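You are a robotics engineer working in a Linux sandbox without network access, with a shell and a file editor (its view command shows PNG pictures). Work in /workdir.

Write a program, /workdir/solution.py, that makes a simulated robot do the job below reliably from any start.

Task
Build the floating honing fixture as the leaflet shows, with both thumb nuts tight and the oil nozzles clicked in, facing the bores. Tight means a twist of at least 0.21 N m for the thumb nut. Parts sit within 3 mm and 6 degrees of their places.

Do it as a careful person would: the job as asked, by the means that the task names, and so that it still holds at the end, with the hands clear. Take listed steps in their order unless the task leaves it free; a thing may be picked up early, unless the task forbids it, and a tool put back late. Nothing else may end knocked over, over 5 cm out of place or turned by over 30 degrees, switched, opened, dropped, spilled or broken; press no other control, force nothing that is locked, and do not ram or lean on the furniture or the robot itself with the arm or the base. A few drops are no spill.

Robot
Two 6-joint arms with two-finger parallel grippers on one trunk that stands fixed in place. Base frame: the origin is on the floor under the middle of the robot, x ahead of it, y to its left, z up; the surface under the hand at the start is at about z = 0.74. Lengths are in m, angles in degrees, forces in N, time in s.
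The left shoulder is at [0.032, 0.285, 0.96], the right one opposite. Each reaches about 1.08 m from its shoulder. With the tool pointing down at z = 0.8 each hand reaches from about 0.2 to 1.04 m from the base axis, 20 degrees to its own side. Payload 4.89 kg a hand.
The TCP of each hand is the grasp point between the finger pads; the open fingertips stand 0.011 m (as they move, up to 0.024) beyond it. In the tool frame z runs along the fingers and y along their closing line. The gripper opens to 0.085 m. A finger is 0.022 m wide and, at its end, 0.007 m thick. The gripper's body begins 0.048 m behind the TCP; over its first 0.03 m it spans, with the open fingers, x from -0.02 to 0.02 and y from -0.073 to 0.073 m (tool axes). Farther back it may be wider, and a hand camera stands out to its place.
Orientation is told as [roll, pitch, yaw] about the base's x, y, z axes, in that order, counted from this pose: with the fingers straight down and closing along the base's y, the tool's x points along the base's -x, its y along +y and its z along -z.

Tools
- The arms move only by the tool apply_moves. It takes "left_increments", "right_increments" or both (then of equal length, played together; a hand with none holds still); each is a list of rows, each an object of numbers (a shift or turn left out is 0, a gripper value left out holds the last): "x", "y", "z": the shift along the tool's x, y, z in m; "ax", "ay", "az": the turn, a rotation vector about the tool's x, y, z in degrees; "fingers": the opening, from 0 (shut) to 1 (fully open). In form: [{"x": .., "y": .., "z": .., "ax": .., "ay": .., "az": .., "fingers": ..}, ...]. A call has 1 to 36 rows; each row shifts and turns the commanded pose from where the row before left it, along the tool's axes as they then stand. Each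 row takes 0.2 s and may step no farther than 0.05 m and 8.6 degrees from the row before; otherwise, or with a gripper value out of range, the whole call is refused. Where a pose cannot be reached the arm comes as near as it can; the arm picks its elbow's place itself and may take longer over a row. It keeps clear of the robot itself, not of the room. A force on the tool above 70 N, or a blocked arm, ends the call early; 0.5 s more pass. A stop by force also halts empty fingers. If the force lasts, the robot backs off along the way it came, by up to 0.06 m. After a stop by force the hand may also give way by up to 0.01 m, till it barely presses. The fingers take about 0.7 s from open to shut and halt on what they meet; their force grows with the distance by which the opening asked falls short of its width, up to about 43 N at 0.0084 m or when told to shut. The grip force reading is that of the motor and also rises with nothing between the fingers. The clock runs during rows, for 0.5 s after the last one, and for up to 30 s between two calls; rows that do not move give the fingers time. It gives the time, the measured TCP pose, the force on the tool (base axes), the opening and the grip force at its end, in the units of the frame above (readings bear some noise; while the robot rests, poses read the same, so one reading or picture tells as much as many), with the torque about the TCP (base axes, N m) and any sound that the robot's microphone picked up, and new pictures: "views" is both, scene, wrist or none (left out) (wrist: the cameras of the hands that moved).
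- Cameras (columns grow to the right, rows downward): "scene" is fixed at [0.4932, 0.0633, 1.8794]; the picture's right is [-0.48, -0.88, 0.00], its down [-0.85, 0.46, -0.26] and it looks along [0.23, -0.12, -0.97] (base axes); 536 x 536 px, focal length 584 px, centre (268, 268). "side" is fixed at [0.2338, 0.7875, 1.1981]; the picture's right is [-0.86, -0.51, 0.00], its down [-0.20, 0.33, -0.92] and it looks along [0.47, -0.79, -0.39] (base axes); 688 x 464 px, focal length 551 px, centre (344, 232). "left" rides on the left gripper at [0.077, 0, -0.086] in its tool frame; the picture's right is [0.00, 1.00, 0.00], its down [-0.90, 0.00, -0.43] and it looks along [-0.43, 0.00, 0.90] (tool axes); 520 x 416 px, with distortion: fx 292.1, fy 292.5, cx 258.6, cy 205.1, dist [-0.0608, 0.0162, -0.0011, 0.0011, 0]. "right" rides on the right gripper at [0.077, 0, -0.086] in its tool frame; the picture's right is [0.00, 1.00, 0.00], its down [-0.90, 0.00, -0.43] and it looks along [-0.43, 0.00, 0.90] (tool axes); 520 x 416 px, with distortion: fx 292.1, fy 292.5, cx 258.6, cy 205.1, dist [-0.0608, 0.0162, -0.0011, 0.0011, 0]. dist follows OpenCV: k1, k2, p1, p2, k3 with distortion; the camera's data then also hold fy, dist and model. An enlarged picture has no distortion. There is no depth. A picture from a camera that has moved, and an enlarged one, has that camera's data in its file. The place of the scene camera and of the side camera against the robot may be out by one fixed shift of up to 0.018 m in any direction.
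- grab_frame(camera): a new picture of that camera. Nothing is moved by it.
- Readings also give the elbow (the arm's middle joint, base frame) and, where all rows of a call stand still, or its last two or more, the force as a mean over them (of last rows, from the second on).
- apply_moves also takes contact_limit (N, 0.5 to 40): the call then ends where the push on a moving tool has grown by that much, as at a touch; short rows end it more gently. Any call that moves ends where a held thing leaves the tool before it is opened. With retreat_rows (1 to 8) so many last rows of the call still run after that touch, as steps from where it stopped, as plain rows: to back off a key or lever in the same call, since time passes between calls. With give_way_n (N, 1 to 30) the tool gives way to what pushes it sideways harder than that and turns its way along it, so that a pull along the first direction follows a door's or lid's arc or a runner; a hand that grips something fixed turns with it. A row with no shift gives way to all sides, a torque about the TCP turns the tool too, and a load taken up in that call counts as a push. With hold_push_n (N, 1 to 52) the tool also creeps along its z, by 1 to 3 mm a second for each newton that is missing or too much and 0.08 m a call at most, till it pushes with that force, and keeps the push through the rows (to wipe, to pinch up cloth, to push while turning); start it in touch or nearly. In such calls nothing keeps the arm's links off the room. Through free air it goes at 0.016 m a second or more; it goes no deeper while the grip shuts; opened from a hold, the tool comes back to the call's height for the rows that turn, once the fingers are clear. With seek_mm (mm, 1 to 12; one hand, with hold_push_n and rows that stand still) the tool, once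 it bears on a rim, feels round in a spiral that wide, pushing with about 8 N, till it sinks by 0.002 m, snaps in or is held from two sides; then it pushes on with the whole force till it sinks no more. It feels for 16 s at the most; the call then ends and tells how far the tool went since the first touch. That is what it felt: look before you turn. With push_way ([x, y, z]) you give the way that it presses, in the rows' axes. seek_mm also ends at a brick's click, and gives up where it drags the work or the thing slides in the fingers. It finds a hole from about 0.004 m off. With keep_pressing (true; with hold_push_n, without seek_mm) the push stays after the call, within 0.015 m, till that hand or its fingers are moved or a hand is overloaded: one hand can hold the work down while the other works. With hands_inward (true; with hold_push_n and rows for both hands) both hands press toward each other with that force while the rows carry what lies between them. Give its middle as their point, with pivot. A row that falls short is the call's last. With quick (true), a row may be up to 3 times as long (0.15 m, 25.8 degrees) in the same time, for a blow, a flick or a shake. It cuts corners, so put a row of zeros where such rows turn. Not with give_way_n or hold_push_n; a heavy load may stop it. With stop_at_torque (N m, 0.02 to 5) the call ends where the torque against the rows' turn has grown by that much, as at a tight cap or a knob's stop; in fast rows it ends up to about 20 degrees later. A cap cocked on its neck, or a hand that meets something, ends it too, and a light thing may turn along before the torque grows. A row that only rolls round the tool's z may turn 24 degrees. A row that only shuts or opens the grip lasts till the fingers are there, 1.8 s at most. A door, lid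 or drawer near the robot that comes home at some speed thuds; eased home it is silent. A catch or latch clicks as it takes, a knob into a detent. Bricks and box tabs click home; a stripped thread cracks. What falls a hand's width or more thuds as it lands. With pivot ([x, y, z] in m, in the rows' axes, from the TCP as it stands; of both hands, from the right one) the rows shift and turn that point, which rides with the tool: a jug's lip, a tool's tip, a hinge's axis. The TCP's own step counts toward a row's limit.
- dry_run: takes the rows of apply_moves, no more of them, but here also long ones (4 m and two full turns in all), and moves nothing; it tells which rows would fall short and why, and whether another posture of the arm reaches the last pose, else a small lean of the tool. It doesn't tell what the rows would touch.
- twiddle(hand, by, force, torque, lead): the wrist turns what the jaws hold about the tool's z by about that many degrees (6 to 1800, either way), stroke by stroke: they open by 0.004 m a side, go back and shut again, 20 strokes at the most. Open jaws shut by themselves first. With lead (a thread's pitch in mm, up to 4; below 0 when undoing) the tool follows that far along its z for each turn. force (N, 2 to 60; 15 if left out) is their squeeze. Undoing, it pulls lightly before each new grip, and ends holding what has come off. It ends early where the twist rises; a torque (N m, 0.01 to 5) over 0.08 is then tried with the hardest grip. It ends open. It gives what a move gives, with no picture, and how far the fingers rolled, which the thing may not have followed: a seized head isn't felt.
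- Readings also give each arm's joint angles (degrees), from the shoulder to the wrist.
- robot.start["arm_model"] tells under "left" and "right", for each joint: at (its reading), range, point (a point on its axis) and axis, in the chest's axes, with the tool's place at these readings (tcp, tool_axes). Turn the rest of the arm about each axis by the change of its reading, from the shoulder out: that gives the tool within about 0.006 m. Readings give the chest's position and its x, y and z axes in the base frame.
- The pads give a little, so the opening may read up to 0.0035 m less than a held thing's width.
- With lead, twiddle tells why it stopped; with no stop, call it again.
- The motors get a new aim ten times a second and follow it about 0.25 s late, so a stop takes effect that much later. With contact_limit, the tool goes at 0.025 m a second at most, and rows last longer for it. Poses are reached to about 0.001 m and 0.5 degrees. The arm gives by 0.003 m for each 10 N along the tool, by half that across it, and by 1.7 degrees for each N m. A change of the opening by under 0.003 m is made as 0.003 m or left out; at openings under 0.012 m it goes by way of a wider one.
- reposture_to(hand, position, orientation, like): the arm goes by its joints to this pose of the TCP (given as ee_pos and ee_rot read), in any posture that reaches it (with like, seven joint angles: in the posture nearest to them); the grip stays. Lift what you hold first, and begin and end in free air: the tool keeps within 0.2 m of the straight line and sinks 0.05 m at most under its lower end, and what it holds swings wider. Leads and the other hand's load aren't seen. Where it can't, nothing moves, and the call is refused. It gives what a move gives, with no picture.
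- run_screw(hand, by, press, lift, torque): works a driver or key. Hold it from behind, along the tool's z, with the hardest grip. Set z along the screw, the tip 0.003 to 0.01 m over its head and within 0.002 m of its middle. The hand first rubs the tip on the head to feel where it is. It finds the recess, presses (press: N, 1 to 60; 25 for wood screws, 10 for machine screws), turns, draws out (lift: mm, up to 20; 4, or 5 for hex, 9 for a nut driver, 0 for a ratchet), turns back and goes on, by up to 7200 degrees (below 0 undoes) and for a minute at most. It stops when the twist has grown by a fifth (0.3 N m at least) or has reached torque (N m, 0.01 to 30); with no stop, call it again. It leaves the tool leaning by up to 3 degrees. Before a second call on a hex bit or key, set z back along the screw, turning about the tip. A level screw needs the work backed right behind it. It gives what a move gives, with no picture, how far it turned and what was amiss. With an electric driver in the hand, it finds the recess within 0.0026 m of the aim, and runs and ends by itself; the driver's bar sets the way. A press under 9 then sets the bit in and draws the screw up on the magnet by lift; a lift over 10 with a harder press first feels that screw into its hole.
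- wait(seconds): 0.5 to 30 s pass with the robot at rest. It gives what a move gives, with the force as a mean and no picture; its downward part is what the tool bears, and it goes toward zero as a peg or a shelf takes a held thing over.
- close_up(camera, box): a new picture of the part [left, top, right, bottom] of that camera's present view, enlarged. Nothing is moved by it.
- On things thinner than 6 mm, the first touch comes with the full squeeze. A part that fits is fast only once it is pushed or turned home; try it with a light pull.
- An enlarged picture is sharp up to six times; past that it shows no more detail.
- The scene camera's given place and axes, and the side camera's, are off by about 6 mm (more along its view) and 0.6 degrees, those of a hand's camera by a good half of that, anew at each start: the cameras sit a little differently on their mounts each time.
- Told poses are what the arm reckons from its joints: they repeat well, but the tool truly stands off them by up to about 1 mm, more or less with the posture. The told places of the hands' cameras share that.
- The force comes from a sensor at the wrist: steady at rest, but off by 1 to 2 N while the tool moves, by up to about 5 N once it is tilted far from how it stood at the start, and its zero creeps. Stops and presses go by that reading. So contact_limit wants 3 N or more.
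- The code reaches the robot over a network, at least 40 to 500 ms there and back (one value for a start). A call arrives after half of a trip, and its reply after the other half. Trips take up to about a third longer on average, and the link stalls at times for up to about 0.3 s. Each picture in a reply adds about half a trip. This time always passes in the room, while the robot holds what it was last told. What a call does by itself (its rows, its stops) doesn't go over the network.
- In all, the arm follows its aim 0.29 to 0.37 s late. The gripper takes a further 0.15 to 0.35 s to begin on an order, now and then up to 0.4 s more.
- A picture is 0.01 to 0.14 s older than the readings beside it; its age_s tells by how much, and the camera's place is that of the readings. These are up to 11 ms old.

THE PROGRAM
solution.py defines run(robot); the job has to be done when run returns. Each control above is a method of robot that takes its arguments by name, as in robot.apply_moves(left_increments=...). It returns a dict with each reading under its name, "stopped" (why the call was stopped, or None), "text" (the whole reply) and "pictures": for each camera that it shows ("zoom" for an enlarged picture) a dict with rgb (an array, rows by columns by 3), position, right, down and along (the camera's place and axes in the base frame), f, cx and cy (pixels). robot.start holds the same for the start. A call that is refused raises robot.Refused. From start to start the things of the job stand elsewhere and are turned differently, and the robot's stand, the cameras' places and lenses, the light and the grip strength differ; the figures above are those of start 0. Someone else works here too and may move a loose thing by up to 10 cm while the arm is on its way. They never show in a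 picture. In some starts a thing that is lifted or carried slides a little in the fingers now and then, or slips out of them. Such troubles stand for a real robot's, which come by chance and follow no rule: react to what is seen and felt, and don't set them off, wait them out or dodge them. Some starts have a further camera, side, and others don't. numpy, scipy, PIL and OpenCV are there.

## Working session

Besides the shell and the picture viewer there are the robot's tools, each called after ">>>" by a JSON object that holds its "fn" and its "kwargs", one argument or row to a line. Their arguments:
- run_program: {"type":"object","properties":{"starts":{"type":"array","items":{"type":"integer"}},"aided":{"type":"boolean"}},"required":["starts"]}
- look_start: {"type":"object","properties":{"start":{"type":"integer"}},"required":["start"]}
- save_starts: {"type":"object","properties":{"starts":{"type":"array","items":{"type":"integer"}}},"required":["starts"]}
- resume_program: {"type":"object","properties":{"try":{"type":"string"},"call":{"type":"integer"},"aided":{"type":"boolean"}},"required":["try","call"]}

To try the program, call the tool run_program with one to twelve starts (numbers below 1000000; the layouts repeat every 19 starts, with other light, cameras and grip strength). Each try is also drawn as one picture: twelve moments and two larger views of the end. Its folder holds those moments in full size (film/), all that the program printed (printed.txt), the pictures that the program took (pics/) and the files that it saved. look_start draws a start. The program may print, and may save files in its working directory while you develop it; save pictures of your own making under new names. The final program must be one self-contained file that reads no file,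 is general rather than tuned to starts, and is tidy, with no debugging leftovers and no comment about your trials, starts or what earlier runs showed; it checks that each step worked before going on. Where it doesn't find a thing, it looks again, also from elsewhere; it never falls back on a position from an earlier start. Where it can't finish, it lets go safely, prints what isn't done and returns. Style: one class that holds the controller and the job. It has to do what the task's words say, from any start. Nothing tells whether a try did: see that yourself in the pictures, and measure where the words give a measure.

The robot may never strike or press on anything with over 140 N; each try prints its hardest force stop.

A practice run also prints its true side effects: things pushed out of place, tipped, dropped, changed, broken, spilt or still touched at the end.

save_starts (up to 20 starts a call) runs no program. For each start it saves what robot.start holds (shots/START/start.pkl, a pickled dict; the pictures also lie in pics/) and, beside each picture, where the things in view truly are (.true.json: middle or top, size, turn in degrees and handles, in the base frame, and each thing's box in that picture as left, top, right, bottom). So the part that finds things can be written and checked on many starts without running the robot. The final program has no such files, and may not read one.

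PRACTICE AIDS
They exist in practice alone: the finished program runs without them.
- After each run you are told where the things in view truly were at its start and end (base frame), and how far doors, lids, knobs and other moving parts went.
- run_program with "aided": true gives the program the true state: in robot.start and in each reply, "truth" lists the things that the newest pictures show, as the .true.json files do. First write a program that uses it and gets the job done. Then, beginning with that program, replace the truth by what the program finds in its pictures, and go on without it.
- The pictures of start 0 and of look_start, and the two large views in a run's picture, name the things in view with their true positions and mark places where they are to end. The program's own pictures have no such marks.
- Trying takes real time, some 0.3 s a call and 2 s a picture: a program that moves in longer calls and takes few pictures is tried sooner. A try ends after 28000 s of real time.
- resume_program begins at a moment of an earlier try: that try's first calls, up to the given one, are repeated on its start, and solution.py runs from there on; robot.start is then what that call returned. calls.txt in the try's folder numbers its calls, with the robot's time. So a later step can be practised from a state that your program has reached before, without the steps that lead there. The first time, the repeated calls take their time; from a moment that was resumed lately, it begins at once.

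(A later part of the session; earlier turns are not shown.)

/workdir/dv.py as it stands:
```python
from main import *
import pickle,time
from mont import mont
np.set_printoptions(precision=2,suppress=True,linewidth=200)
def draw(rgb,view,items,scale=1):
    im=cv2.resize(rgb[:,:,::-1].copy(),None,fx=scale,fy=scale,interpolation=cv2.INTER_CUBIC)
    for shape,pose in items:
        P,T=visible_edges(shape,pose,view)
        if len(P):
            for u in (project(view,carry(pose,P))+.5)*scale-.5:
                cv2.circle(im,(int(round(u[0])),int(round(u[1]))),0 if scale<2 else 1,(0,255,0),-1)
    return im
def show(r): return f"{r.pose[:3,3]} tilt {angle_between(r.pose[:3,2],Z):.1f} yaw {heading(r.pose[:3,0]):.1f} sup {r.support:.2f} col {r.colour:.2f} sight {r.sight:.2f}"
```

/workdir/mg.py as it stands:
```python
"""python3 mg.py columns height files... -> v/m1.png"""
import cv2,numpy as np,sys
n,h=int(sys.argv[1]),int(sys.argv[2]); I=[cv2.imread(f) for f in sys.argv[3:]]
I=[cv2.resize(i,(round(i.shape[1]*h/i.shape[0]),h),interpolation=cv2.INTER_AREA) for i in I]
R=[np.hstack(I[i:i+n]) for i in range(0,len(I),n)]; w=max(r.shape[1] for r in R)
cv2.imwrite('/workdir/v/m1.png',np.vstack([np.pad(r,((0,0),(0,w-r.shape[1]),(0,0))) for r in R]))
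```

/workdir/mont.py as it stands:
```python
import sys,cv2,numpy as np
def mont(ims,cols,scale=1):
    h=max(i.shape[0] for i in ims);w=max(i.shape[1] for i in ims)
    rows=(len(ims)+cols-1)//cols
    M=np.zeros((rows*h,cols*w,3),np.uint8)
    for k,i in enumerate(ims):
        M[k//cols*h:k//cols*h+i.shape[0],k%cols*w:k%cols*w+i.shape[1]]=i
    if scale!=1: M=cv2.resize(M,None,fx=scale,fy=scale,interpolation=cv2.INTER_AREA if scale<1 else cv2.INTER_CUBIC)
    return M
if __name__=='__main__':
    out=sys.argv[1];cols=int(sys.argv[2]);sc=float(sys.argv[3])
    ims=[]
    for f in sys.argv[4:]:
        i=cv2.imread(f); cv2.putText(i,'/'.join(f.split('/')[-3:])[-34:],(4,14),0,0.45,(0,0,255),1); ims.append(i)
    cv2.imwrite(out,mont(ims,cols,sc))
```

```bash
cd /workdir; cat src/1_geometry.py src/2_shapes.py
```

```text
"""Builds the floating honing fixture that the leaflet shows.

Parts are found by their colours and located by fitting their outlines to camera pictures. Grips
are chosen by a search that knows the reach of the arms and the shape of the hands.
Lengths are in millimetres, angles in degrees; a pose is a 4 x 4 matrix in the base frame.
"""
from functools import lru_cache
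from itertools import product
from types import SimpleNamespace as Record

import cv2
import numpy as np
from scipy.spatial.transform import Rotation

# ---------------------------------------------------------------------------------------------
# Poses and solids
# ---------------------------------------------------------------------------------------------

X, Y, Z = np.eye(3)


def frame(at=(0, 0, 0), turn=(0, 0, 0)):
    """The pose at a point, turned by a rotation vector."""
    pose = np.eye(4)
    pose[:3, :3] = cv2.Rodrigues(np.radians(np.array(turn, float)))[0]
    pose[:3, 3] = at
    return pose


def spin(axis, angle):
    return frame(turn=np.multiply(axis, angle))


def inverse(pose):
    result = np.eye(4)
    result[:3, :3] = pose[:3, :3].T
    result[:3, 3] = -pose[:3, 3] @ pose[:3, :3]
    return result


def carry(pose, points):
    return np.asarray(points, float) @ pose[:3, :3].T + pose[:3, 3]


def shifted(pose, by):
    return frame(by) @ pose


def turned_about(pose, turn, pivot):
    return frame(pivot, turn) @ shifted(pose, -np.asarray(pivot))


def turn_of(pose):
    return Rotation.from_matrix(pose[:3, :3]).as_rotvec(degrees=True)


def apart(pose, other):
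    """How far two poses are apart, a degree counting as two millimetres."""
    cosine = np.clip(((pose[:3, :3] * other[:3, :3]).sum() - 1) / 2, -1, 1)
    return max(norm(pose[:3, 3] - other[:3, 3]), 2 * np.degrees(np.arccos(cosine)))


def norm(vectors):
    return np.linalg.norm(vectors, axis=-1)


def unit(vectors):
    return np.asarray(vectors, float) / np.maximum(norm(vectors), 1e-9)[..., None]


def angle_between(a, b):
    return np.degrees(np.arctan2(norm(np.cross(a, b)), np.dot(a, b)))


def swing(a, b):
    """The shortest turn that takes direction a to direction b."""
    return unit(np.cross(a, b)) * angle_between(a, b)


def wrapped(angle, period=360.0):
    return (angle + period / 2) % period - period / 2


def heading(direction):
    return np.degrees(np.arctan2(direction[1], direction[0]))


def spread(reach, step):
    """Evenly spaced values from -reach to reach, zero among them."""
    count = int(reach / step)
    return np.arange(-count, count + 1) * float(step)


def grid(xs, ys, zs=(0.0,)):
    return np.stack(np.meshgrid(xs, ys, zs, indexing="ij"), -1).reshape(-1, 3).astype(float)


def box(low, high, pose=np.eye(4)):
    return pose, np.array(low, float), np.array(high, float)


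def tube(inner, outer, bottom, top, pose=np.eye(4)):
    """A solid round the z axis of its pose; its bounds are (radius, height)."""
    return pose, np.array([inner or -outer, bottom], float), np.array([outer, top], float)


def along(start, end):
    """The pose at start whose z axis points to end, and the length between them."""
    way = np.subtract(end, start)
    return frame(start, swing(Z, way + 1e-6 * Y)), norm(way)


def rod(start, end, radius):
    pose, length = along(start, end)
    return tube(0, radius, 0, length, pose)


def placed(solids, pose):
    return [(pose @ own, low, high) for own, low, high in solids]


def distance(solids, points):
    """Signed distance of each point from the nearest of the solids."""
    nearest = np.full(len(points), 1e3)
    for pose, low, high in solids:
        local = (points - pose[:3, 3]) @ pose[:3, :3]
        if len(low) == 2:
            local = np.column_stack([np.hypot(local[:, 0], local[:, 1]), local[:, 2]])
        beyond = np.maximum(low - local, local - high).T
        outside = np.sqrt((np.maximum(beyond, 0) ** 2).sum(0))
        nearest = np.minimum(nearest, outside + np.minimum(np.maximum.reduce(beyond), 0))
    return nearest


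def shell(solids, gap):
    """Points on the surfaces of the solids, about gap apart."""
    clouds = []
    for pose, low, high in solids:
        if len(low) == 2:
            low = np.maximum(low, [0, -np.inf])
        ticks = [np.linspace(a, b, int(np.ceil((b - a) / gap)) + 1) for a, b in zip(low, high)]
        nodes = np.stack(np.meshgrid(*ticks), -1).reshape(-1, len(low))
        nodes = nodes[((nodes == low) | (nodes == high)).any(1)]
        if len(low) == 2:
            nodes = np.vstack([r * spokes(1 + int(6.3 * r / gap)) + z * Z for r, z in nodes])
        clouds.append(carry(pose, nodes))
    return np.vstack(clouds)


def spokes(count):
    angles = (np.arange(count) + 0.5) * 2 * np.pi / count
    return np.column_stack([np.cos(angles), np.sin(angles), np.zeros(count)])


# ---------------------------------------------------------------------------------------------
# What the things look like
#
# edges: rows of (point, tangent, normal of one face, normal of the other face)
# rods: (start, end, radius at start, radius at end), seen by their two outlines
# skin: rows of (point, normal, colour)
# ---------------------------------------------------------------------------------------------

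OTHER, WOOD, GREY, BLUE, ORANGE, BRASS = 0, 1, 2, 4, 8, 16


def rows_of(*columns):
    return np.hstack(np.broadcast_arrays(*[np.atleast_2d(column) for column in columns])).astype(float)


def tinted(points, normals, colour):
    return np.column_stack([rows_of(points, normals), np.full(len(points), colour)])


def circles(profile, centre=(0, 0, 0), gap=3.0):
    """Edges at the inner corners of a (radius, height) profile that runs up the outside first."""
    faces = unit(np.diff(profile, axis=0))
    edges = []
    for (radius, height), before, after in zip(profile[1:-1], faces, faces[1:]):
        out = spokes(max(20, int(6.3 * radius / gap)))
        edges.append(rows_of(radius * out + height * Z + centre, np.cross(Z, out),
                             before[1] * out - before[0] * Z, after[1] * out - after[0] * Z))
    return np.vstack(edges)


def line(start, end, normal, other_normal, gap=3.0):
    way = np.subtract(end, start)
    count = max(3, int(norm(way) / gap))
    return rows_of(start + (np.arange(count)[:, None] + 0.5) / count * way, unit(way), normal, other_normal)


def rectangle(x0, x1, y0, y1, height, gap=3.0):
    corners = np.array([(x0, y0, height), (x1, y0, height), (x1, y1, height), (x0, y1, height)], float)
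    return np.vstack([line(a, b, Z, unit(np.cross(b - a, Z)), gap)
                      for a, b in zip(corners, np.roll(corners, -1, 0))])


def countersink(x, y, height, radius, chamfer):
    profile = [(radius + 5, height), (radius + chamfer, height), (radius, height - chamfer), (radius, height - 5)]
    return circles(profile, (x, y, 0), 2.0)


def surround(edges, gap):
    """Skin that asks for bare table just outside a rectangle."""
    return tinted((edges[:, :3] + gap * edges[:, 9:])[::3], Z, WOOD)


def shape_of(edges, skin, solids, rods=(), **more):
    cloud = shell(solids, 2.0)
    middle = (cloud.min(0) + cloud.max(0)) / 2
    return Record(edges=np.vstack(edges), skin=np.vstack(skin), solids=solids, rods=rods, cloud=cloud,
                  middle=middle, extent=norm(cloud - middle).max(), **more)


def lathe_skin(profile, colour):
    skin = []
    for a, b in zip(np.array(profile, float), np.array(profile[1:], float)):
        length, face, out = norm(b - a), unit(b - a), spokes(24)
        if length >= 2:
            for share in (np.arange(np.ceil(length / 6)) + 0.5) / np.ceil(length / 6):
                radius, height = a + share * (b - a)
                skin.append(tinted(radius * out + height * Z, face[1] * out - face[0] * Z, colour))
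    return np.vstack(skin)


def lathe_part(profile, colour, solids, marks=()):
    closed = profile + profile[:2]
    walls = [((0, 0, a[1]), (0, 0, b[1]), a[0], b[0]) for a, b in zip(profile, profile[1:])
             if a[0] == b[0] and b[1] > a[1]]
    radius, height = np.max(profile, axis=0)
    return shape_of([circles(closed), *marks], [lathe_skin(closed[:-1], colour)], solids, walls,
                    colour=colour, radius=radius, height=height, marks=marks)


def unmarked(shape):
    """A round part without the edges that depend on how it is turned."""
    marks = sum(map(len, getattr(shape, "marks", ())))
    return Record(**{**vars(shape), "edges": shape.edges[:len(shape.edges) - marks]})


def washer(inner, outer, height, inner_chamfer, outer_chamfer):
    i, o = inner_chamfer, outer_chamfer
    return [(outer - o, 0), (outer, o), (outer, height - o), (outer - o, height),
            (inner + i, height), (inner, height - i), (inner, i), (inner + i, 0)]


def plain_part(inner, outer, height, colour):
    return lathe_part(washer(inner, outer, height, 1.1, 0.8), colour, [tube(inner, outer, 0, height)])


def slots(way, inner, outer):
    """The rims of the two slots across the underside of a ring."""
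    side = np.cross(Z, way) * 4.3
    return [line(s * (inner + 1) * way + t * side, s * (outer - 1.3) * way + t * side, -Z, -Z, 0.5)
            for s, t in product((-1, 1), repeat=2)]


def ring_shape():
    """The tabs lie along x, the slots under the ring along y."""
    tabs = [rectangle(a, b, -3, 3, 16, 1.0) for a, b in ((19.7, 26.4), (-26.4, -19.7))]
    flanks = [line((s * 20.3, t * 4, height), (s * 26, t * 4, height), t * Y, normal, 1.0)
              for s in (-1, 1) for t in (-1, 1) for height, normal in ((15, unit(t * Y + Z)), (12, t * Y))]
    solids = [tube(19.1, 27, 0, 12), box((19.5, -4, 12), (26.5, 4, 16)), box((-26.5, -4, 12), (-19.5, 4, 16))]
    return lathe_part(washer(19.1, 27, 12, 1.0, 0.9), BRASS, solids, tabs + flanks + slots(Y, 19.1, 27))


def nest_shape():
    """The white marks, and the slots under them, lie along x."""
    profile = [(26.1, 0), (27, 0.9), (27, 17.1), (26.1, 18), (23.6, 18), (22.3, 16.7), (22.3, 10),
               (16, 10), (15, 9), (15, 0)]
    marks = [rectangle(a, b, -1.6, 1.6, 18, 0.5) for a, b in ((23.6, 25.8), (-25.8, -23.6))]
    solids = [tube(15, 27, 0, 10), tube(22.3, 27, 8, 18)]
    return lathe_part(profile, GREY, solids, marks + slots(X, 15, 27))


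def nut_shape():
    profile = [(8.4, 0), (9, 0.6), (9, 6), (15.2, 6), (15.8, 6.7), (15.8, 19.3), (15.2, 20),
               (5.4, 20), (4.2, 18.8), (4.2, 0)]
    return lathe_part(profile, GREY, [tube(4.2, 9, 0, 8), tube(4.2, 16, 6, 20)])


def nozzle_shape():
    """It stands on the tip of its pin, with the spout along x."""
    stem = [(0, 0), (3, 0), (4, 1), (4, 10), (6.4, 10), (7, 10.6), (7, 74)]
    head = [(7, 74), (7.4, 74), (8, 74.6), (8, 91), (7, 92), (0, 92)]
    root, bend, tip = np.array([(8.5, 0, 83), (16, 0, 81.2), (30.5, 0, 77.6)])
    rods = [((0, 0, 1), (0, 0, 10), 4, 4), ((0, 0, 11), (0, 0, 74), 7, 7), ((0, 0, 75), (0, 0, 91), 8, 8),
            (root, bend, 4.4, 4.4), (bend, tip, 4.4, 2.0)]
    axis, length = along(bend, tip)
    spout = carry(axis, np.vstack([(4.6 - 2.4 * share) * spokes(24) + share * length * Z
                                   for share in np.linspace(0.2, 0.95, 16)]))
    skin = [lathe_skin(stem, BRASS), lathe_skin(head, ORANGE)]
    skin += [tinted(np.linspace(root, tip, 19)[1:-2] + 2 * side, side, ORANGE) for side in (Y, -Y, Z)]
    solids = [tube(0, 4, 0, 12), tube(0, 7, 10, 76), tube(0, 8, 74, 92), rod(root, bend, 4.4), rod(bend, tip, 2.8)]
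    return shape_of([circles(stem + head[1:], gap=2.0)], skin, solids, rods, colour=ORANGE, spout=spout)


def bridge_shape():
    """It lies along y, like the base plate."""
    outline = rectangle(-23.6, 23.6, -107.6, 107.6, 12, 2.0)
    holes = [countersink(0, s * y, 12, r, 1.0) for y, r in ((BORE_Y, 15.5), (STUD_Y, 4.5)) for s in (-1, 1)]
    foot = rectangle(-24, 24, -108, 108, 0.4, 4.0)
    foot[:, 6:9] = foot[:, 9:]
    face = np.vstack([grid((-20, 20), spread(104, 8), (12,)), grid(spread(14, 7), (-72, -10, 0, 10, 72), (12,))])
    return shape_of([outline, foot, *holes], [tinted(face, Z, BLUE)], [box((-24, -108, 0), (24, 108, 12))],
                    colour=BLUE, height=12)


def plate_shape():
    """The origin lies on the top face between the bores; x points to the nozzle holes."""
    outline = rectangle(-45, 70, -125, 125, 0)
    edges, rods, solids = [outline], [], [box((-45, -125, -PLATE_HEIGHT), (70, 125, 0))]
    for s in (-1, 1):
        edges += [countersink(0, s * BORE_Y, 0, 18.7, 1.3), countersink(NOZZLE_X, s * BORE_Y, 0, 4.3, 1.0)]
        rods.append(((0, s * STUD_Y, 3), (0, s * STUD_Y, 50), 4, 4))
        solids.append(tube(0, 4, 0, STUD_HEIGHT, frame((0, s * STUD_Y, 0))))
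        solids += [tube(0, 6, 0, 5, frame((x, s * 113, 0))) for x in (-33, 58)]
        solids += [box((-4, -3, 0), (4, 3, 4), frame((0, s * BORE_Y + key, 0))) for key in (-24, 24)]
    skin = [tinted(grid((-36, 30, 62), spread(105, 15)), Z, GREY), surround(outline, 22)]
    return shape_of(edges, skin, solids, rods)


def rest_shape():
    outline = rectangle(-25, 25, -85, 85, 3)
    bars = [(s * 68 - 6, s * 68 + 6) for s in (-1, 1)]
    solids = [box((-25, -85, 0), (25, 85, 3))] + [box((-25, a, 0), (25, b, 16)) for a, b in bars]
    skin = [tinted(grid((-16, 0, 16), spread(72, 12), (3,)), Z, GREY), surround(outline, 14)]
    return shape_of([outline] + [rectangle(-25, 25, a, b, 16) for a, b in bars], skin, solids)


def holder_shape():
    outline = rectangle(-15, 15, -45, 45, 15)
    edges = [outline, rectangle(-12, 12, 45, 67, 3), rectangle(-12, 12, -67, -45, 3)]
    solids = [box((-15, -45, 0), (15, 45, 15)), box((-12, -67, 0), (12, 67, 3))]
    solids += [tube(0, 5, 0, 7, frame((0, s * 56, 0))) for s in (-1, 1)]
    skin = [tinted(grid((-8, 8), spread(60, 10), (9,)), Z, GREY), surround(rectangle(-15, 15, -67, 67, 3), 14)]
    return shape_of(edges, skin, solids)


def leaflet_shape():
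    """The board leans back from its lower edge, which lies along y."""
    lean = frame((0, 0, 12), -58.5 * Y)
    outline = rectangle(0, 297, -210, 210, 0, 8.0)
    edges = np.hstack([carry(lean, outline[:, :3])] + [outline[:, i:i + 3] @ lean[:3, :3].T for i in (3, 6, 9)])
    margin = carry(lean, np.vstack([grid((8,), spread(200, 20)), grid(range(20, 200, 20), (-202, 202))]))
    outside = np.vstack([grid((-14,), spread(200, 20)), grid((0, 15), (-235, 235))])
    skin = [tinted(margin, lean[:3, 2], GREY), tinted(outside, Z, WOOD)]
    solids = [box((-10, -216, -2), (303, 216, 0), lean)]
    return shape_of([edges], skin, solids)


PLATE_HEIGHT, STUD_HEIGHT = 20.0, 66.0
BORE_Y, STUD_Y, NOZZLE_X = 37.0, 92.0, 50.0

SHAPES = {
    "guide sleeve": plain_part(14.35, 18.5, 19, BRASS),
    "float ring": ring_shape(),
    "nest": nest_shape(),
    "bushing": plain_part(14.0, 22, 20, GREY),
    "spacer": plain_part(4.3, 10, 43, GREY),
    "bridge": bridge_shape(),
    "thumb nut": nut_shape(),
    "nozzle": nozzle_shape(),
    "plate": plate_shape(),
    "rest": rest_shape(),
    "holder": holder_shape(),
    "leaflet": leaflet_shape(),
}

ONE_WAY_UP = ("float ring", "nest", "thumb nut")
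NOZZLE_SIDES = [spin(X, side * 89.1) @ spin(Z, -side * 10) for side in (1, -1)]
```

```bash
cd /workdir; cat t10.py t27.py rep.py devwrap.py tail_dev.py; sed -n 1,200p runs/021_start126/log.txt | cut -c1-220 | sed -n 60,140p
```

```text
from dv import *
def load(run,n):
    d=pickle.load(open(f'runs/{run}/d{n:04d}.pkl','rb'))
    hand=min(d['tools'],key=lambda h:norm(d['tools'][h][:3,3]-d['pose'][:3,3]))
    v=view_of(dict(rgb=d['rgb'],f=d['f'],cx=d['centre'][0]+.5,cy=d['centre'][1]+.5),d['pose'],d['woods'][hand],d['blockers'])
    v.rgb=d['rgb']; v.hand=hand
    return d,v
if __name__=='__main__':
    ims=[]
    for n in (291,312,62,403):
        d,v=load('009_start14',n); kind,pose=d['items'][0]; sh=SHAPES[kind]
        print(n,kind,judge(sh,pose,[v]))
        if kind=='nozzle':
            f=fit(sh,levelled(kind,pose,d['table']),[v],[3,3,.05,.05,.05,3],3.0,np.eye(4)); print(show(f))
            ims.append(draw(v.rgb,v,[(sh,f.pose)]))
        else:
            for z in (-6,-4,-2,0,2,4):
                p=frame((*pose[:2,3],(760 if kind=='spacer' else 748)+z))
                ray=pose[:3,3]-v.pose[:3,3]; p[:2,3]+=ray[:2]*(p[2,3]-pose[2,3])/ray[2]
                f=fit(sh,p,[v],[2,2,.05,.5,.5,3],2.0); print('  ',z,show(f))
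                if z==0: ims.append(draw(v.rgb,v,[(sh,f.pose)]))
    cv2.imwrite('v/m1.png',np.vstack([np.hstack(ims[:2]),np.hstack(ims[2:])]))
from dv import *
import sys,pickle,main
from devwrap import wrap
class R:
    class Refused(Exception): pass
    start={}
import os; os.chdir('/tmp')
Dev=wrap(FixtureBuilder,vars(main)); os.chdir('/workdir')
run,ck,kind=sys.argv[1:4]
j=Dev.resumed(R,f'runs/{run}/ck{ck}.pkl')
t=time.time(); p=j.plan(kind,j.open_places(kind))
print('%.1fs'%(time.time()-t),p.cost,p.hand,p.part.kind,centre_of(p.part),getattr(p.pick,'grip',None) and p.pick.grip.key,p.drag,p.place is not None)
for part in j.loose(kind):
    t=time.time(); S=j.plan_shoves(part,j.ground(part)); print([(round(s.cost),s.hand,s.drag.round()) for s in S],'%.1fs'%(time.time()-t))
"""short report of runs: python3 rep.py 014"""
import glob,sys,re
for d in sorted(glob.glob(f'runs/{sys.argv[1]}*')):
    try: L=open(d+'/log.txt').read().split('\n')
    except Exception as e: print(d,e); continue
    s=int(d.split('start')[1]); print('==',d,'layout',s%19,L[-2] if len(L)>1 else '','asides',sum('ASIDE' in l for l in L),'|',open(d+'/printed.txt').read().strip().split('\n')[-1][:150] if glob.glob(d+'/printed.txt') else '')
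    for l in L:
        if '!!!' in l or 'lack {\'' in l or ('heard' in l and 'snap' not in l): print('   ',l[:60]+' ... '+l[-60:] if len(l)>140 else l)
"""Development-only logging wrapper."""
import numpy as np, pickle, time, cv2, traceback
np.set_printoptions(precision=1,suppress=True,linewidth=220)
def wrap(Base,G):
    LOG=open('log.txt','w'); turn_of=G['turn_of']; inverse=G['inverse']; SH=G['SHAPES']
    def ps(p): return f"{p[:3,3]} tilt{G['angle_between'](p[:3,2],[0,0,np.sign(p[2,2]) or 1]):.1f} yaw{G['heading'](p[:3,0]):.1f}"
    def d(a,b): w=inverse(a)@b; return f"{w[:3,3]}{turn_of(w)}"
    class Dev(Base):
        inject=0; n=0; depth=0; calls=0; pics=0
        def log(s,*a): print(f"[{s.calls} {s.readings['t']:.0f}s]"+' '*s.depth,*a,file=LOG,flush=True)
        def call(s,control,**k):
            s.calls+=1
            try: return Base.call(s,control,**k)
            finally:
                r=s.readings; h=k.get('hand') or ('left' if 'left_increments' in k else 'right')
                if r['stopped'] and 'changed by as much' not in r['stopped'] or control!='apply_moves' or 'hold_push_n' in k or 'heard' in r['text']:
                    extra=[l for l in r['text'].split('\n') if not l.startswith(('left_','right_','t:','chest','left joints','right joints'))]
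                    s.log('  ~',control,{a:b for a,b in k.items() if 'incr' not in a},r[h+'_ee_pos'],'F',r[h+'_force'],'T',r[h+'_torque'],'op',r[h+'_opening'],' | '.join(extra).replace('the force on the tool changed by as much as was asked; the commanded pose now lies on the row\'s line, as far along as the tool got','touch')[:400])
        def close_up(s,cam,box):
            s.calls+=1; p=Base.close_up(s,cam,box); s.last=p; return p
        def hand_view(s,hand,points=None):
            v=Base.hand_view(s,hand,points); v.rgb=s.last['rgb']; s.view=v; return v
        def snap(s,tag,items):
            v=s.view; im=v.rgb[:,:,::-1].copy()
            for kind,pose in items:
                P,T=G['visible_edges'](SH[kind],pose,v)
                if len(P):
                    for u in G['project'](v,G['carry'](pose,P)): cv2.circle(im,(int(round(u[0])),int(round(u[1]))),0,(0,255,0),-1)
            cv2.putText(im,f"{s.calls} {tag}",(4,14),0,.5,(0,0,255),1)
            cv2.imwrite(f'd{s.calls:04d}_{tag.replace(" ","_")}.jpg',im)
            pickle.dump(dict(rgb=v.rgb,pose=v.pose,f=v.f,centre=v.centre,blockers=v.blockers,items=items,tag=tag,table=s.table,tools={h:s.tool(h) for h in G['HANDS']},woods=s.woods),open(f'd{s.calls:04d}.pkl','wb'))
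            return ' '.join(f"{k[:3]}={x:.2f}" for k,x in G['judge'](SH[items[0][0]],items[0][1],[v]).items())
        def checkpoint(s,**more):
            s.log('CHECKPOINT',s.calls)
            pickle.dump(dict({k:v for k,v in vars(s).items() if k not in('robot','view','last')},**more),open(f'ck{s.calls}.pkl','wb'))
        @classmethod
        def resumed(C,robot,path):
            s=C.__new__(C); vars(s).update(dict(clicked=False,drops=[],snags=[],shaken=False)); vars(s).update(pickle.load(open(path,'rb'))); s.robot=robot; s.readings.update(robot.start)
            for t in s.things:
                if hasattr(t,'place'): t.place=[p for p in G['STEPS'][t.kind].places if np.allclose(p,t.place)][0]
            return s
        def finish_log(s):
            s.log('cpu %.0f'%time.process_time())
        def calibrate(s,hand):
            Base.calibrate(s,hand); s.log('calib',hand,d(np.eye(4),s.corrections[hand]),'plate',ps(s.plate_poses[hand]))
        def get_bearings(s):
            if getattr(s,'beared',0): return
            Base.get_bearings(s); s.beared=1; s.log('lack',{k:G['lacking'](s.things,k) for k in G['PART_COUNTS'] if G['lacking'](s.things,k)})
        def survey(s,*a,**k):
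            before=s.loose(); Base.survey(s,*a,**k); s.log('survey',[(t.kind,*G['centre_of'](t).round().astype(int).tolist(),round(float(t.pose[2,2]),1),round(float(t.merit),2)) for t in s.things if t.loose and not any(G['coincide'](t,o) for o in before)],'lack',{k:G['lacking'](s.things,k) for k in G['PART_COUNTS'] if G['lacking'](s.things,k)})
        def inspect(s,hand,part,*a,**k):
            old=part.pose
            try: return Base.inspect(s,hand,part,*a,**k)
            finally: s.log('inspect',hand,part.kind,ps(part.pose),'moved',part.pose[:3,3]-old[:3,3],s.snap('see '+part.kind,[(part.kind,part.pose)]))
        def inspect_seat(s,hand,part,place):
            old=G['turned_to_match']; got=[]
            def spy(*a): got.append(old(*a)); return got[-1]
            G['turned_to_match']=spy
            try: return Base.inspect_seat(s,hand,part,place)
            finally:
                G['turned_to_match']=old
                if got: s.log('SEAT',hand,part.kind,ps(inverse(s.plate_poses[hand]@place)@got[0]),s.snap('seat '+part.kind,[(part.kind,got[0])]))
        def inspect_hold(s,hand,*a):
            h=s.holds[hand]; old=h.grip
            try: return Base.inspect_hold(s,hand,*a)
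            finally: s.log('hold',h.part.kind,'shift',h.grip[:3,3]-old[:3,3],turn_of(h.grip@inverse(old)),s.snap('hold '+h.part.kind,[(h.part.kind,s.tool(hand)@h.grip)]))
        def inspect_plate(s,hand):
            p=Base.inspect_plate(s,hand); s.log('plate',d(s.plate_poses[hand],p),s.snap('plate',[('plate',p)])); return p
        def grasp(s,hand,part,pick):
            s.log('GRASP',hand,part.kind,pick.grip.key,'cost %.1f'%pick.cost,'open',pick.opening); Base.grasp(s,hand,part,pick)
        def close_on(s,hand,part,grip):
            try: return Base.close_on(s,hand,part,grip)
            finally: s.log('closed %.1f of %.1f'%(s.opening(hand),grip.width),'F',s.readings[hand+'_force'],s.readings[hand+'_gripper_force'])
        def drag(s,hand,part,pick,way):
            s.log('DRAG' if pick.opening else 'SHOVE',hand,part.kind,way); Base.drag(s,hand,part,pick,way)
        def centre_nest(s,nest):
            n=s.calls; old=G['search']; got=[]
            def spy(*a): got.extend(old(*a)); s.log('NEST',[(G['carry'](inverse(a[1][0]),f.pose[:3,3]),round(float(f.support),2)) for f in got],got and s.snap('nest',[('nest',got[0].pose)])); return got
            G['search']=spy
            try: Base.centre_nest(s,nest)
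            finally: G['search']=old
        def lower_in(s,hand,kind,place):
            if s.inject and s.rng.random()<s.inject*(1 if kind not in s.done else .15):
                s.done.append(kind); r=s.rng; h=s.holds[hand]; put=s.put_option(hand,s.plate.pose@place)
                by=np.array([r.uniform(-90,50),r.uniform(-80,80),0])*(.4 if kind=='bridge' else 1); goal=G['turned_about'](G['shifted'](put.tool,by),r.normal(0,1,3)*(4 if kind=='bridge' else 12),put.tool[:3,3]+by)
                cloud=np.vstack([G['carry'](goal@h.grip,SH[kind].cloud),G['carry'](goal,np.vstack(G['hand_clouds'](h.width,85.3)))])
                goal=G['shifted'](goal,[0,0,24-G['heights_over'](s.ground().wide,cloud).min()]); s.travel(hand,goal)
                s.holds[hand]=None; s.set_opening(hand,85.3); s.drops.append(s.tool(hand)[:2,3]); s.log('INJECT',kind,G['carry'](inverse(s.plate.pose),s.tool(hand)[:3,3]))
                raise RuntimeError('dropped on purpose: '+kind)
            put=Base.lower_in(s,hand,kind,place); s.log('IN',kind,'off',s.tool(hand)[:3,3]-put.tool[:3,3],'cost %.1f'%put.cost,ps(put.tool),'F',s.readings[hand+'_force']); return put
        def plan(s,kind,places):
            p=Base.plan(s,kind,places)
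            if p.cost>9: s.log('plan %.1f'%p.cost,p.hand,p.part.kind,getattr(getattr(p.pick,'grip',0),'key',0),p.drag,p.place is not None)
            return p
        def set_aside(s,hand):
            part=s.holds[hand].part; Base.set_aside(s,hand); s.log('ASIDE',part.kind,ps(part.pose))
        def fit_part(s,step):
            s.checkpoint()
            try: return Base.fit_part(s,step)
            except RuntimeError as e: s.log('!!!',e); raise
        def clear_hands(s):
            try: return Base.clear_hands(s)
            except RuntimeError as e: s.log('!!! clear',e); raise
    return Dev

import sys,time,pickle,os,traceback; sys.path.insert(0,'/workdir')
from devwrap import wrap
def run(robot):
    Dev=wrap(FixtureBuilder,globals())
    if robot.start['t']>1:
        path=min(open('/workdir/resume.txt').read().split(),key=lambda p:abs(pickle.load(open(p,'rb'))['readings']['t']-robot.start['t']))
        job=Dev.resumed(robot,path); job.inject=0
    else: job=Dev(robot)
    try: job.build()
    finally: job.finish_log()
[179 358s] CHECKPOINT 179
[179 358s] !!! no float ring can be gripped
[188 358s] survey [] lack {}
[188 358s] CHECKPOINT 188
[188 358s] !!! no float ring can be gripped
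[197 358s] survey [] lack {}
[197 358s] CHECKPOINT 197
[197 358s] !!! no float ring can be gripped
[206 358s] survey [] lack {}
[206 358s] CHECKPOINT 206
[206 358s] !!! no float ring can be gripped
[215 358s] survey [] lack {}
[215 358s] CHECKPOINT 215
[215 358s] !!! no float ring can be gripped
[224 358s] survey [] lack {}
[224 358s] CHECKPOINT 224
[224 358s] !!! no float ring can be gripped
[233 358s] survey [] lack {}
[233 358s] CHECKPOINT 233
[233 358s] !!! no float ring can be gripped
[233 358s] cpu 110
```

View /workdir/runs/021_start132/film.png

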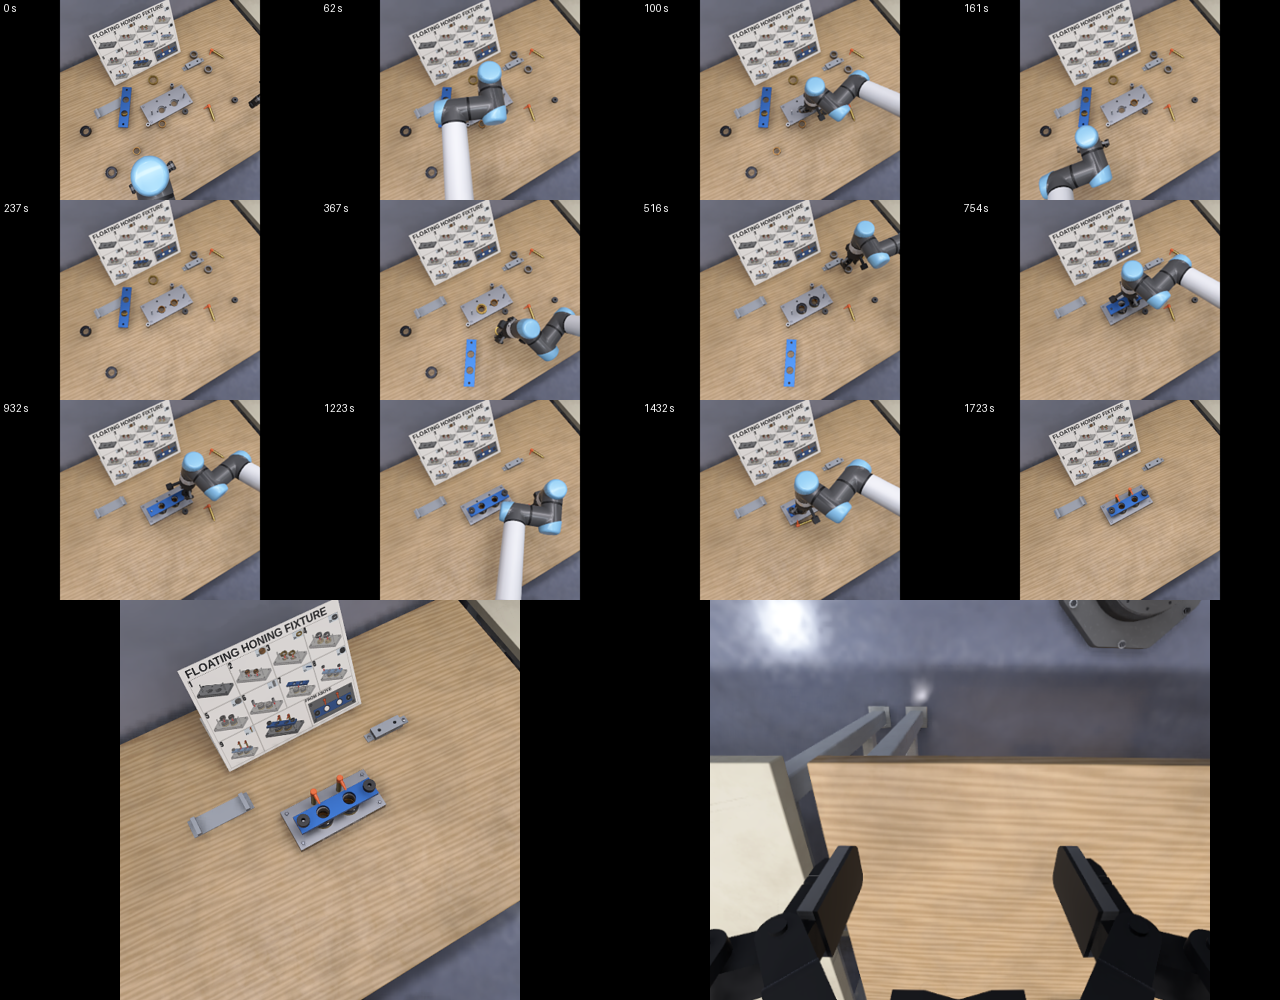

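```bash
cd /workdir; awk -F'[][ ]' '$2>=440' runs/021_start132/log.txt | cut -c1-200 | grep -v CHECKPOINT | head -90; echo; grep -n "nozzle" runs/021_start126/log.txt | cut -c1-220; ls runs/021_start126 | head -80; cat dv.py
```

```text
[440 1283s] plate [ 0.4 -0.1 -0. ][ 0.  0. -0.] sup=0.94 col=0.99 sig=0.40 mer=0.93
[443 1292s] IN nozzle off [-0.3 -0.7  5.1] cost 0.5 [858.  -87.2 842.7] tilt0.6 yaw179.5 F [1.0, -0.7, 0.3]
[444 1295s]   ~ apply_moves {'contact_limit': 30} [0.8583, -0.087, 0.8427] F [-1.5, -2.4, 15.0] T [-0.05, 0.1, 0.02] op 0.016 heard: snap
[450 1303s] SEAT right nozzle [-0.9  0.1 -0.2] tilt0.3 yaw-0.2 sup=0.79 col=0.98 sig=0.78 mer=0.78
[452 1309s] inspect right nozzle [ 908.1 -473.9  746.1] tilt89.1 yaw112.9 moved [-0.1 -0.6 -1.5] sup=0.69 col=0.99 sig=0.92 mer=0.69
[452 1309s] GRASP right nozzle ('stem', 0, 38, 0, 0) cost 1.0 open 28
[456 1318s] closed 13.5 of 14.0 F [0.8, -0.6, 0.8] 43.6
[458 1320s] hold nozzle shift [-0.5 -1.1  0.1] [-0.4  0.  -0. ] sup=0.78 col=0.99 sig=0.77 mer=0.77
[459 1326s]   ~ apply_moves {} [0.6294, -0.043, 0.867] F [-1.2, 0.3, 0.1] T [-0.07, -0.08, -0.09] op 0.0 stopped in row 19 (right hand): the held thing left the tool; the commanded pose is now the mea
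[459 1326s] !!! the nozzle has slipped out of the right hand
[472 1337s] survey [('nozzle', 755, 3, 751, -0.1, 0.81)] lack {}
[476 1352s] NEST [(array([3.5, 0. , 0. ]), 0.4), (array([ 7.5, -0. , -0. ]), 0.12), (array([-0.7, -0. , -0. ]), 0.0)] sup=0.40 col=0.00 sig=0.08 mer=0.12
[483 1366s] plan 28.6 left nozzle ('stem', 30, 22, 180, 10) None False
[488 1382s] inspect left nozzle [730.  -39.9 746.1] tilt89.1 yaw-9.1 moved [ -5.6   0.2 -12. ] sup=0.37 col=0.67 sig=0.89 mer=0.29
[488 1382s] plan 25.0 right nozzle ('stem', 0, 30, 0, -10) None False
[494 1401s] inspect right nozzle [740.4 -38.2 739. ] tilt85.8 yaw-12.6 moved [10.4  1.7 -7.1] sup=0.80 col=0.99 sig=0.90 mer=0.80
[494 1401s] plan 185.3 right nozzle 0 [-0.1 70.   0. ] False
[497 1409s] inspect right nozzle [742.  -39.  740.5] tilt86.1 yaw-11.3 moved [ 1.6 -0.7  1.5] sup=0.77 col=0.99 sig=0.90 mer=0.76
[497 1409s] plan 184.2 right nozzle 0 [-0.1 70.   0. ] False
[497 1409s] SHOVE right nozzle [-0.1 70.   0. ]
[503 1426s] plan 107.6 left nozzle 0 [-0.1 70.   0. ] False
[508 1444s] inspect left nozzle [741.9  23.9 740.5] tilt86.1 yaw-11.3 moved [0. 0. 0.] sup=0.27 col=0.28 sig=0.90 mer=0.14
[508 1444s] !!! the nozzle is not where it was seen
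[520 1455s] survey [('nozzle', 755, 3, 751, -0.1, 0.82)] lack {}
[523 1468s] NEST [(array([ 3.9, -0. ,  0. ]), 0.4), (array([-3.3,  0. , -0. ]), 0.01), (array([-0.7, -0. , -0. ]), 0.0)] sup=0.40 col=0.00 sig=0.08 mer=0.12
[529 1481s] plan 28.6 left nozzle ('stem', 30, 22, 180, 10) None False
[534 1497s] inspect left nozzle [729.8 -39.6 746.1] tilt89.1 yaw-9.1 moved [ -5.8   0.5 -12.1] sup=0.36 col=0.68 sig=0.89 mer=0.28
[534 1497s] plan 25.0 right nozzle ('stem', 0, 30, 0, -10) None False
[540 1516s] inspect right nozzle [740.2 -38.8 740. ] tilt86.3 yaw-12.9 moved [10.4  0.8 -6.1] sup=0.77 col=0.99 sig=0.89 mer=0.77
[540 1516s] plan 184.3 right nozzle 0 [-0.1 70.   0. ] False
[543 1524s] inspect right nozzle [741.8 -39.8 738.6] tilt84.7 yaw-14.2 moved [ 1.6 -1.  -1.4] sup=0.76 col=0.99 sig=0.90 mer=0.76
[543 1524s] plan 184.7 right nozzle 0 [-0.1 70.   0. ] False
[543 1524s] SHOVE right nozzle [-0.1 70.   0. ]
[551 1544s] plan 183.5 left nozzle 0 [-26.7 -64.7   0. ] False
[556 1560s] inspect left nozzle [741.7  24.1 738.6] tilt84.7 yaw-14.2 moved [0. 0. 0.] sup=0.23 col=0.23 sig=0.92 mer=0.10
[556 1560s] !!! the nozzle is not where it was seen
[568 1571s] survey [('nozzle', 754, 3, 752, -0.1, 0.82)] lack {}
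[570 1583s] NEST [(array([ 6.1, -0. , -0. ]), 0.23), (array([ 3.8, -0. ,  0. ]), 0.38), (array([-0.7, -0. , -0. ]), 0.0)] sup=0.23 col=0.40 sig=0.15 mer=0.14
[576 1595s] plan 28.6 left nozzle ('stem', 30, 22, 180, 10) None False
[581 1611s] inspect left nozzle [732.7 -40.2 746.1] tilt89.1 yaw-8.8 moved [ -2.9  -0.2 -12.6] sup=0.36 col=0.84 sig=0.88 mer=0.32
[581 1611s] plan 26.2 left nozzle ('stem', 10, 22, 180, 10) None False
[581 1611s] GRASP left nozzle ('stem', 10, 22, 180, 10) cost 19.2 open 23.0
[585 1621s] closed 13.5 of 14.0 F [0.9, 0.6, 0.6] 43.8
[592 1635s] ASIDE nozzle [652.2 -63.7 746.1] tilt89.1 yaw-8.3
[594 1638s] inspect left nozzle [658.3 -64.3 746.1] tilt89.1 yaw-10.2 moved [ 6.2 -0.7  0. ] sup=0.79 col=0.99 sig=0.95 mer=0.78
[594 1638s] GRASP left nozzle ('stem', 0, 38, 180, 0) cost 0.2 open 28
[598 1648s] closed 13.5 of 14.0 F [0.8, 0.6, 0.2] 44.1
[600 1649s] hold nozzle shift [-0.2 -0.7 -0.4] [ 1.  -0.4  0.2] sup=0.73 col=0.99 sig=0.95 mer=0.73
[604 1665s] hold nozzle shift [ 0.8 -0.7  0.2] [-0.1  0.4 -0.3] sup=0.82 col=0.98 sig=0.72 mer=0.81
[608 1674s] closed 16.0 of 16.0 F [-2.0, 0.3, 1.8] 43.6
[615 1689s] hold nozzle shift [-0.3 -0.5  0.3] [-0.2 -0.2 -0.6] sup=0.83 col=0.98 sig=0.82 mer=0.82
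[616 1689s] plate [ 0.4 -0.2 -0. ][-0.  0. -0.] sup=0.94 col=0.98 sig=0.33 mer=0.93
[620 1700s] IN nozzle off [-0.  -0.2  5.7] cost 1.9 [860.1 -13.4 842.6] tilt0.3 yaw179.4 F [-0.4, -0.9, 0.5]
[621 1703s]   ~ apply_moves {'contact_limit': 30} [0.8596, -0.0134, 0.8438] F [-2.4, -1.6, 18.0] T [0.01, 0.14, 0.01] op 0.016 heard: snap
[627 1713s] SEAT right nozzle [-1.1  0.3 -0. ] tilt0.4 yaw0.2 sup=0.73 col=0.98 sig=0.79 mer=0.72
[630 1723s] cpu 117

30:[105 223s] plan 14.8 right nozzle ('stem', 0, 38, 0, 0) None False
31:[110 240s] inspect right nozzle [723.8  -0.  738.1] tilt84.6 yaw166.5 moved [ 0.8  2.3 -8.4] sup=0.79 col=0.99 sig=0.92 mer=0.78
calls.txt
ck105.pkl
ck161.pkl
ck170.pkl
ck179.pkl
ck188.pkl
ck197.pkl
ck206.pkl
ck215.pkl
ck224.pkl
ck233.pkl
ck42.pkl
ck65.pkl
ck86.pkl
d0047.pkl
d0047_see_guide_sleeve.jpg
d0057.pkl
d0057_hold_guide_sleeve.jpg
d0058.pkl
d0058_plate.jpg
d0065.pkl
d0065_seat_guide_sleeve.jpg
d0068.pkl
d0068_see_guide_sleeve.jpg
d0076.pkl
d0076_hold_guide_sleeve.jpg
d0077.pkl
d0077_plate.jpg
d0086.pkl
d0086_seat_guide_sleeve.jpg
d0088.pkl
d0088_see_float_ring.jpg
d0097.pkl
d0097_hold_float_ring.jpg
d0098.pkl
d0098_plate.jpg
d0105.pkl
d0105_seat_float_ring.jpg
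d0110.pkl
d0110_see_nozzle.jpg
d0112.pkl
d0112_see_float_ring.jpg
d0114.pkl
d0114_see_nest.jpg
d0126.pkl
d0126_see_thumb_nut.jpg
d0140.pkl
d0140_see_bushing.jpg
film
film.png
log.txt
pics
printed.txt
solution.py
from main import *
import pickle,time
from mont import mont
np.set_printoptions(precision=2,suppress=True,linewidth=200)
def draw(rgb,view,items,scale=1):
    im=cv2.resize(rgb[:,:,::-1].copy(),None,fx=scale,fy=scale,interpolation=cv2.INTER_CUBIC)
    for shape,pose in items:
        P,T=visible_edges(shape,pose,view)
        if len(P):
            for u in (project(view,carry(pose,P))+.5)*scale-.5:
                cv2.circle(im,(int(round(u[0])),int(round(u[1]))),0 if scale<2 else 1,(0,255,0),-1)
    return im
def show(r): return f"{r.pose[:3,3]} tilt {angle_between(r.pose[:3,2],Z):.1f} yaw {heading(r.pose[:3,0]):.1f} sup {r.support:.2f} col {r.colour:.2f} sight {r.sight:.2f}"
```

```bash
cd /workdir; python3 mg.py 3 400 runs/021_start126/d0110_see_nozzle.jpg runs/021_start132/d0488_see_nozzle.jpg runs/021_start132/d0494_see_nozzle.jpg runs/021_start132/d0497_see_nozzle.jpg runs/021_start132/d0508_see_nozzle.jpg runs/021_start132/d0581_see_nozzle.jpg
```

```text
(no output)
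```

View /workdir/v/m1.png

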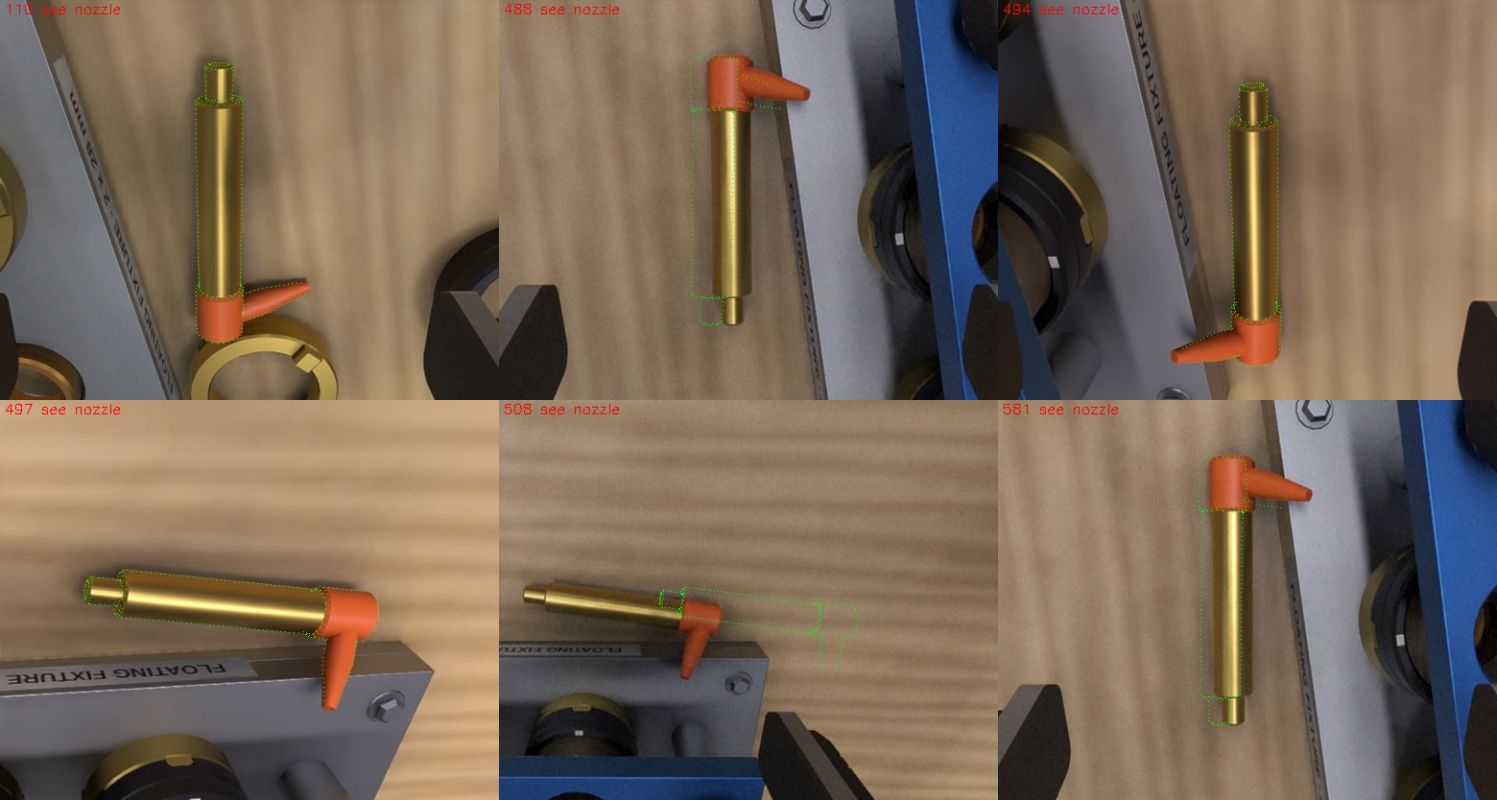

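```bash
cd /workdir; cp -r src src_v4; cat ed.py; ls runs | tr '\n' ' '; ls runs/*/d*_see_nozzle.jpg | wc -l; grep -n "middle" src/*.py | cut -c1-170
```

```text
import re
V='/workdir/src/3_vision.py'; P='/workdir/src/4_planning.py'; S='/workdir/src/2_shapes.py'; J='/workdir/src/5_job.py'; Gm='/workdir/src/1_geometry.py'
def sub(path,a,b,n=1):
    s=open(path).read(); assert s.count(a)>=1,(path,a); assert n==0 or s.count(a)==n,(path,a,s.count(a)); open(path,'w').write(s.replace(a,b))
def redef(path,name,text):
    """replaces a function or method"""
    s=open(path).read(); m=re.search(r'^( *)def '+name+r'\(',s,re.M); assert m,name
    ind=m.group(1); e=re.compile(r'\n\n+(?= {0,%d}\S)'%len(ind)).search(s,m.start())
    open(path,'w').write(s[:m.start()]+text.strip('\n')+(s[e.start():] if e else '\n'))
002_start10 003_start4 004_start10 005_start10 006_start19 006_start20 006_start21 006_start22 006_start23 006_start24 006_start25 006_start26 006_start27 006_start28 006_start29 006_start30 007_start31 007_start32 007_start33 007_start34 007_start35 007_start36 007_start37 008_start14 009_start14 010_start42 010_start43 010_start55 011_start43 012_start43 013_start43 014_start58 014_start59 014_start60 014_start63 014_start68 014_start74 015_start63 016_start102 016_start103 016_start112 016_start95 016_start97 016_start99 017_start95 018_start99 019_start102 020_start120 020_start123 020_start124 021_start124 021_start126 021_start127 021_start129 021_start130 021_start132 109
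src/2_shapes.py:56:    middle = (cloud.min(0) + cloud.max(0)) / 2
src/2_shapes.py:58:                  middle=middle, extent=norm(cloud - middle).max(), **more)
src/3_vision.py:203:    start, pivot, cameras = pose, carry(pose, shape.middle), [view.pose for view in views]
src/3_vision.py:220:                    arm = (points - carry(pose, shape.middle)) @ axes
src/3_vision.py:332:    return shifted(pose, -carry(pose, shape.middle) * (1, 1, 0) - carry(pose, shape.cloud)[:, 2].min() * Z)
src/3_vision.py:373:    anchor = 83 * Z if kind == "nozzle" else shape.middle
src/4_planning.py:226:    seat = lying_frame(pose, shape.middle, Z)
src/4_planning.py:290:    return carry(thing.pose, SHAPES[thing.kind].middle)
src/4_planning.py:379:            cloud, centre = carry(found.pose, shape.cloud), carry(found.pose, shape.middle)
src/4_planning.py:434:    pose = turned_about(pose, swing(pose[:3, :3] @ up, Z), carry(pose, shape.middle))
src/5_job.py:302:        floor = floor_at(self.plate, carry(best.pose, shape.middle))
src/5_job.py:325:        view.blockers += solids_of(near(without(self.things, hold.part), carry(pose, shape.middle), 80))
src/5_job.py:492:        pose = shifted(pose, max(0, self.table + 1 - tips) * Z - carry(pose, SHAPES[kind].middle) * (1, 1, 0))
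src/5_job.py:694:        """A nest floats along its slots. If it has been pushed off its middle, the fingers squeeze it back."""
```

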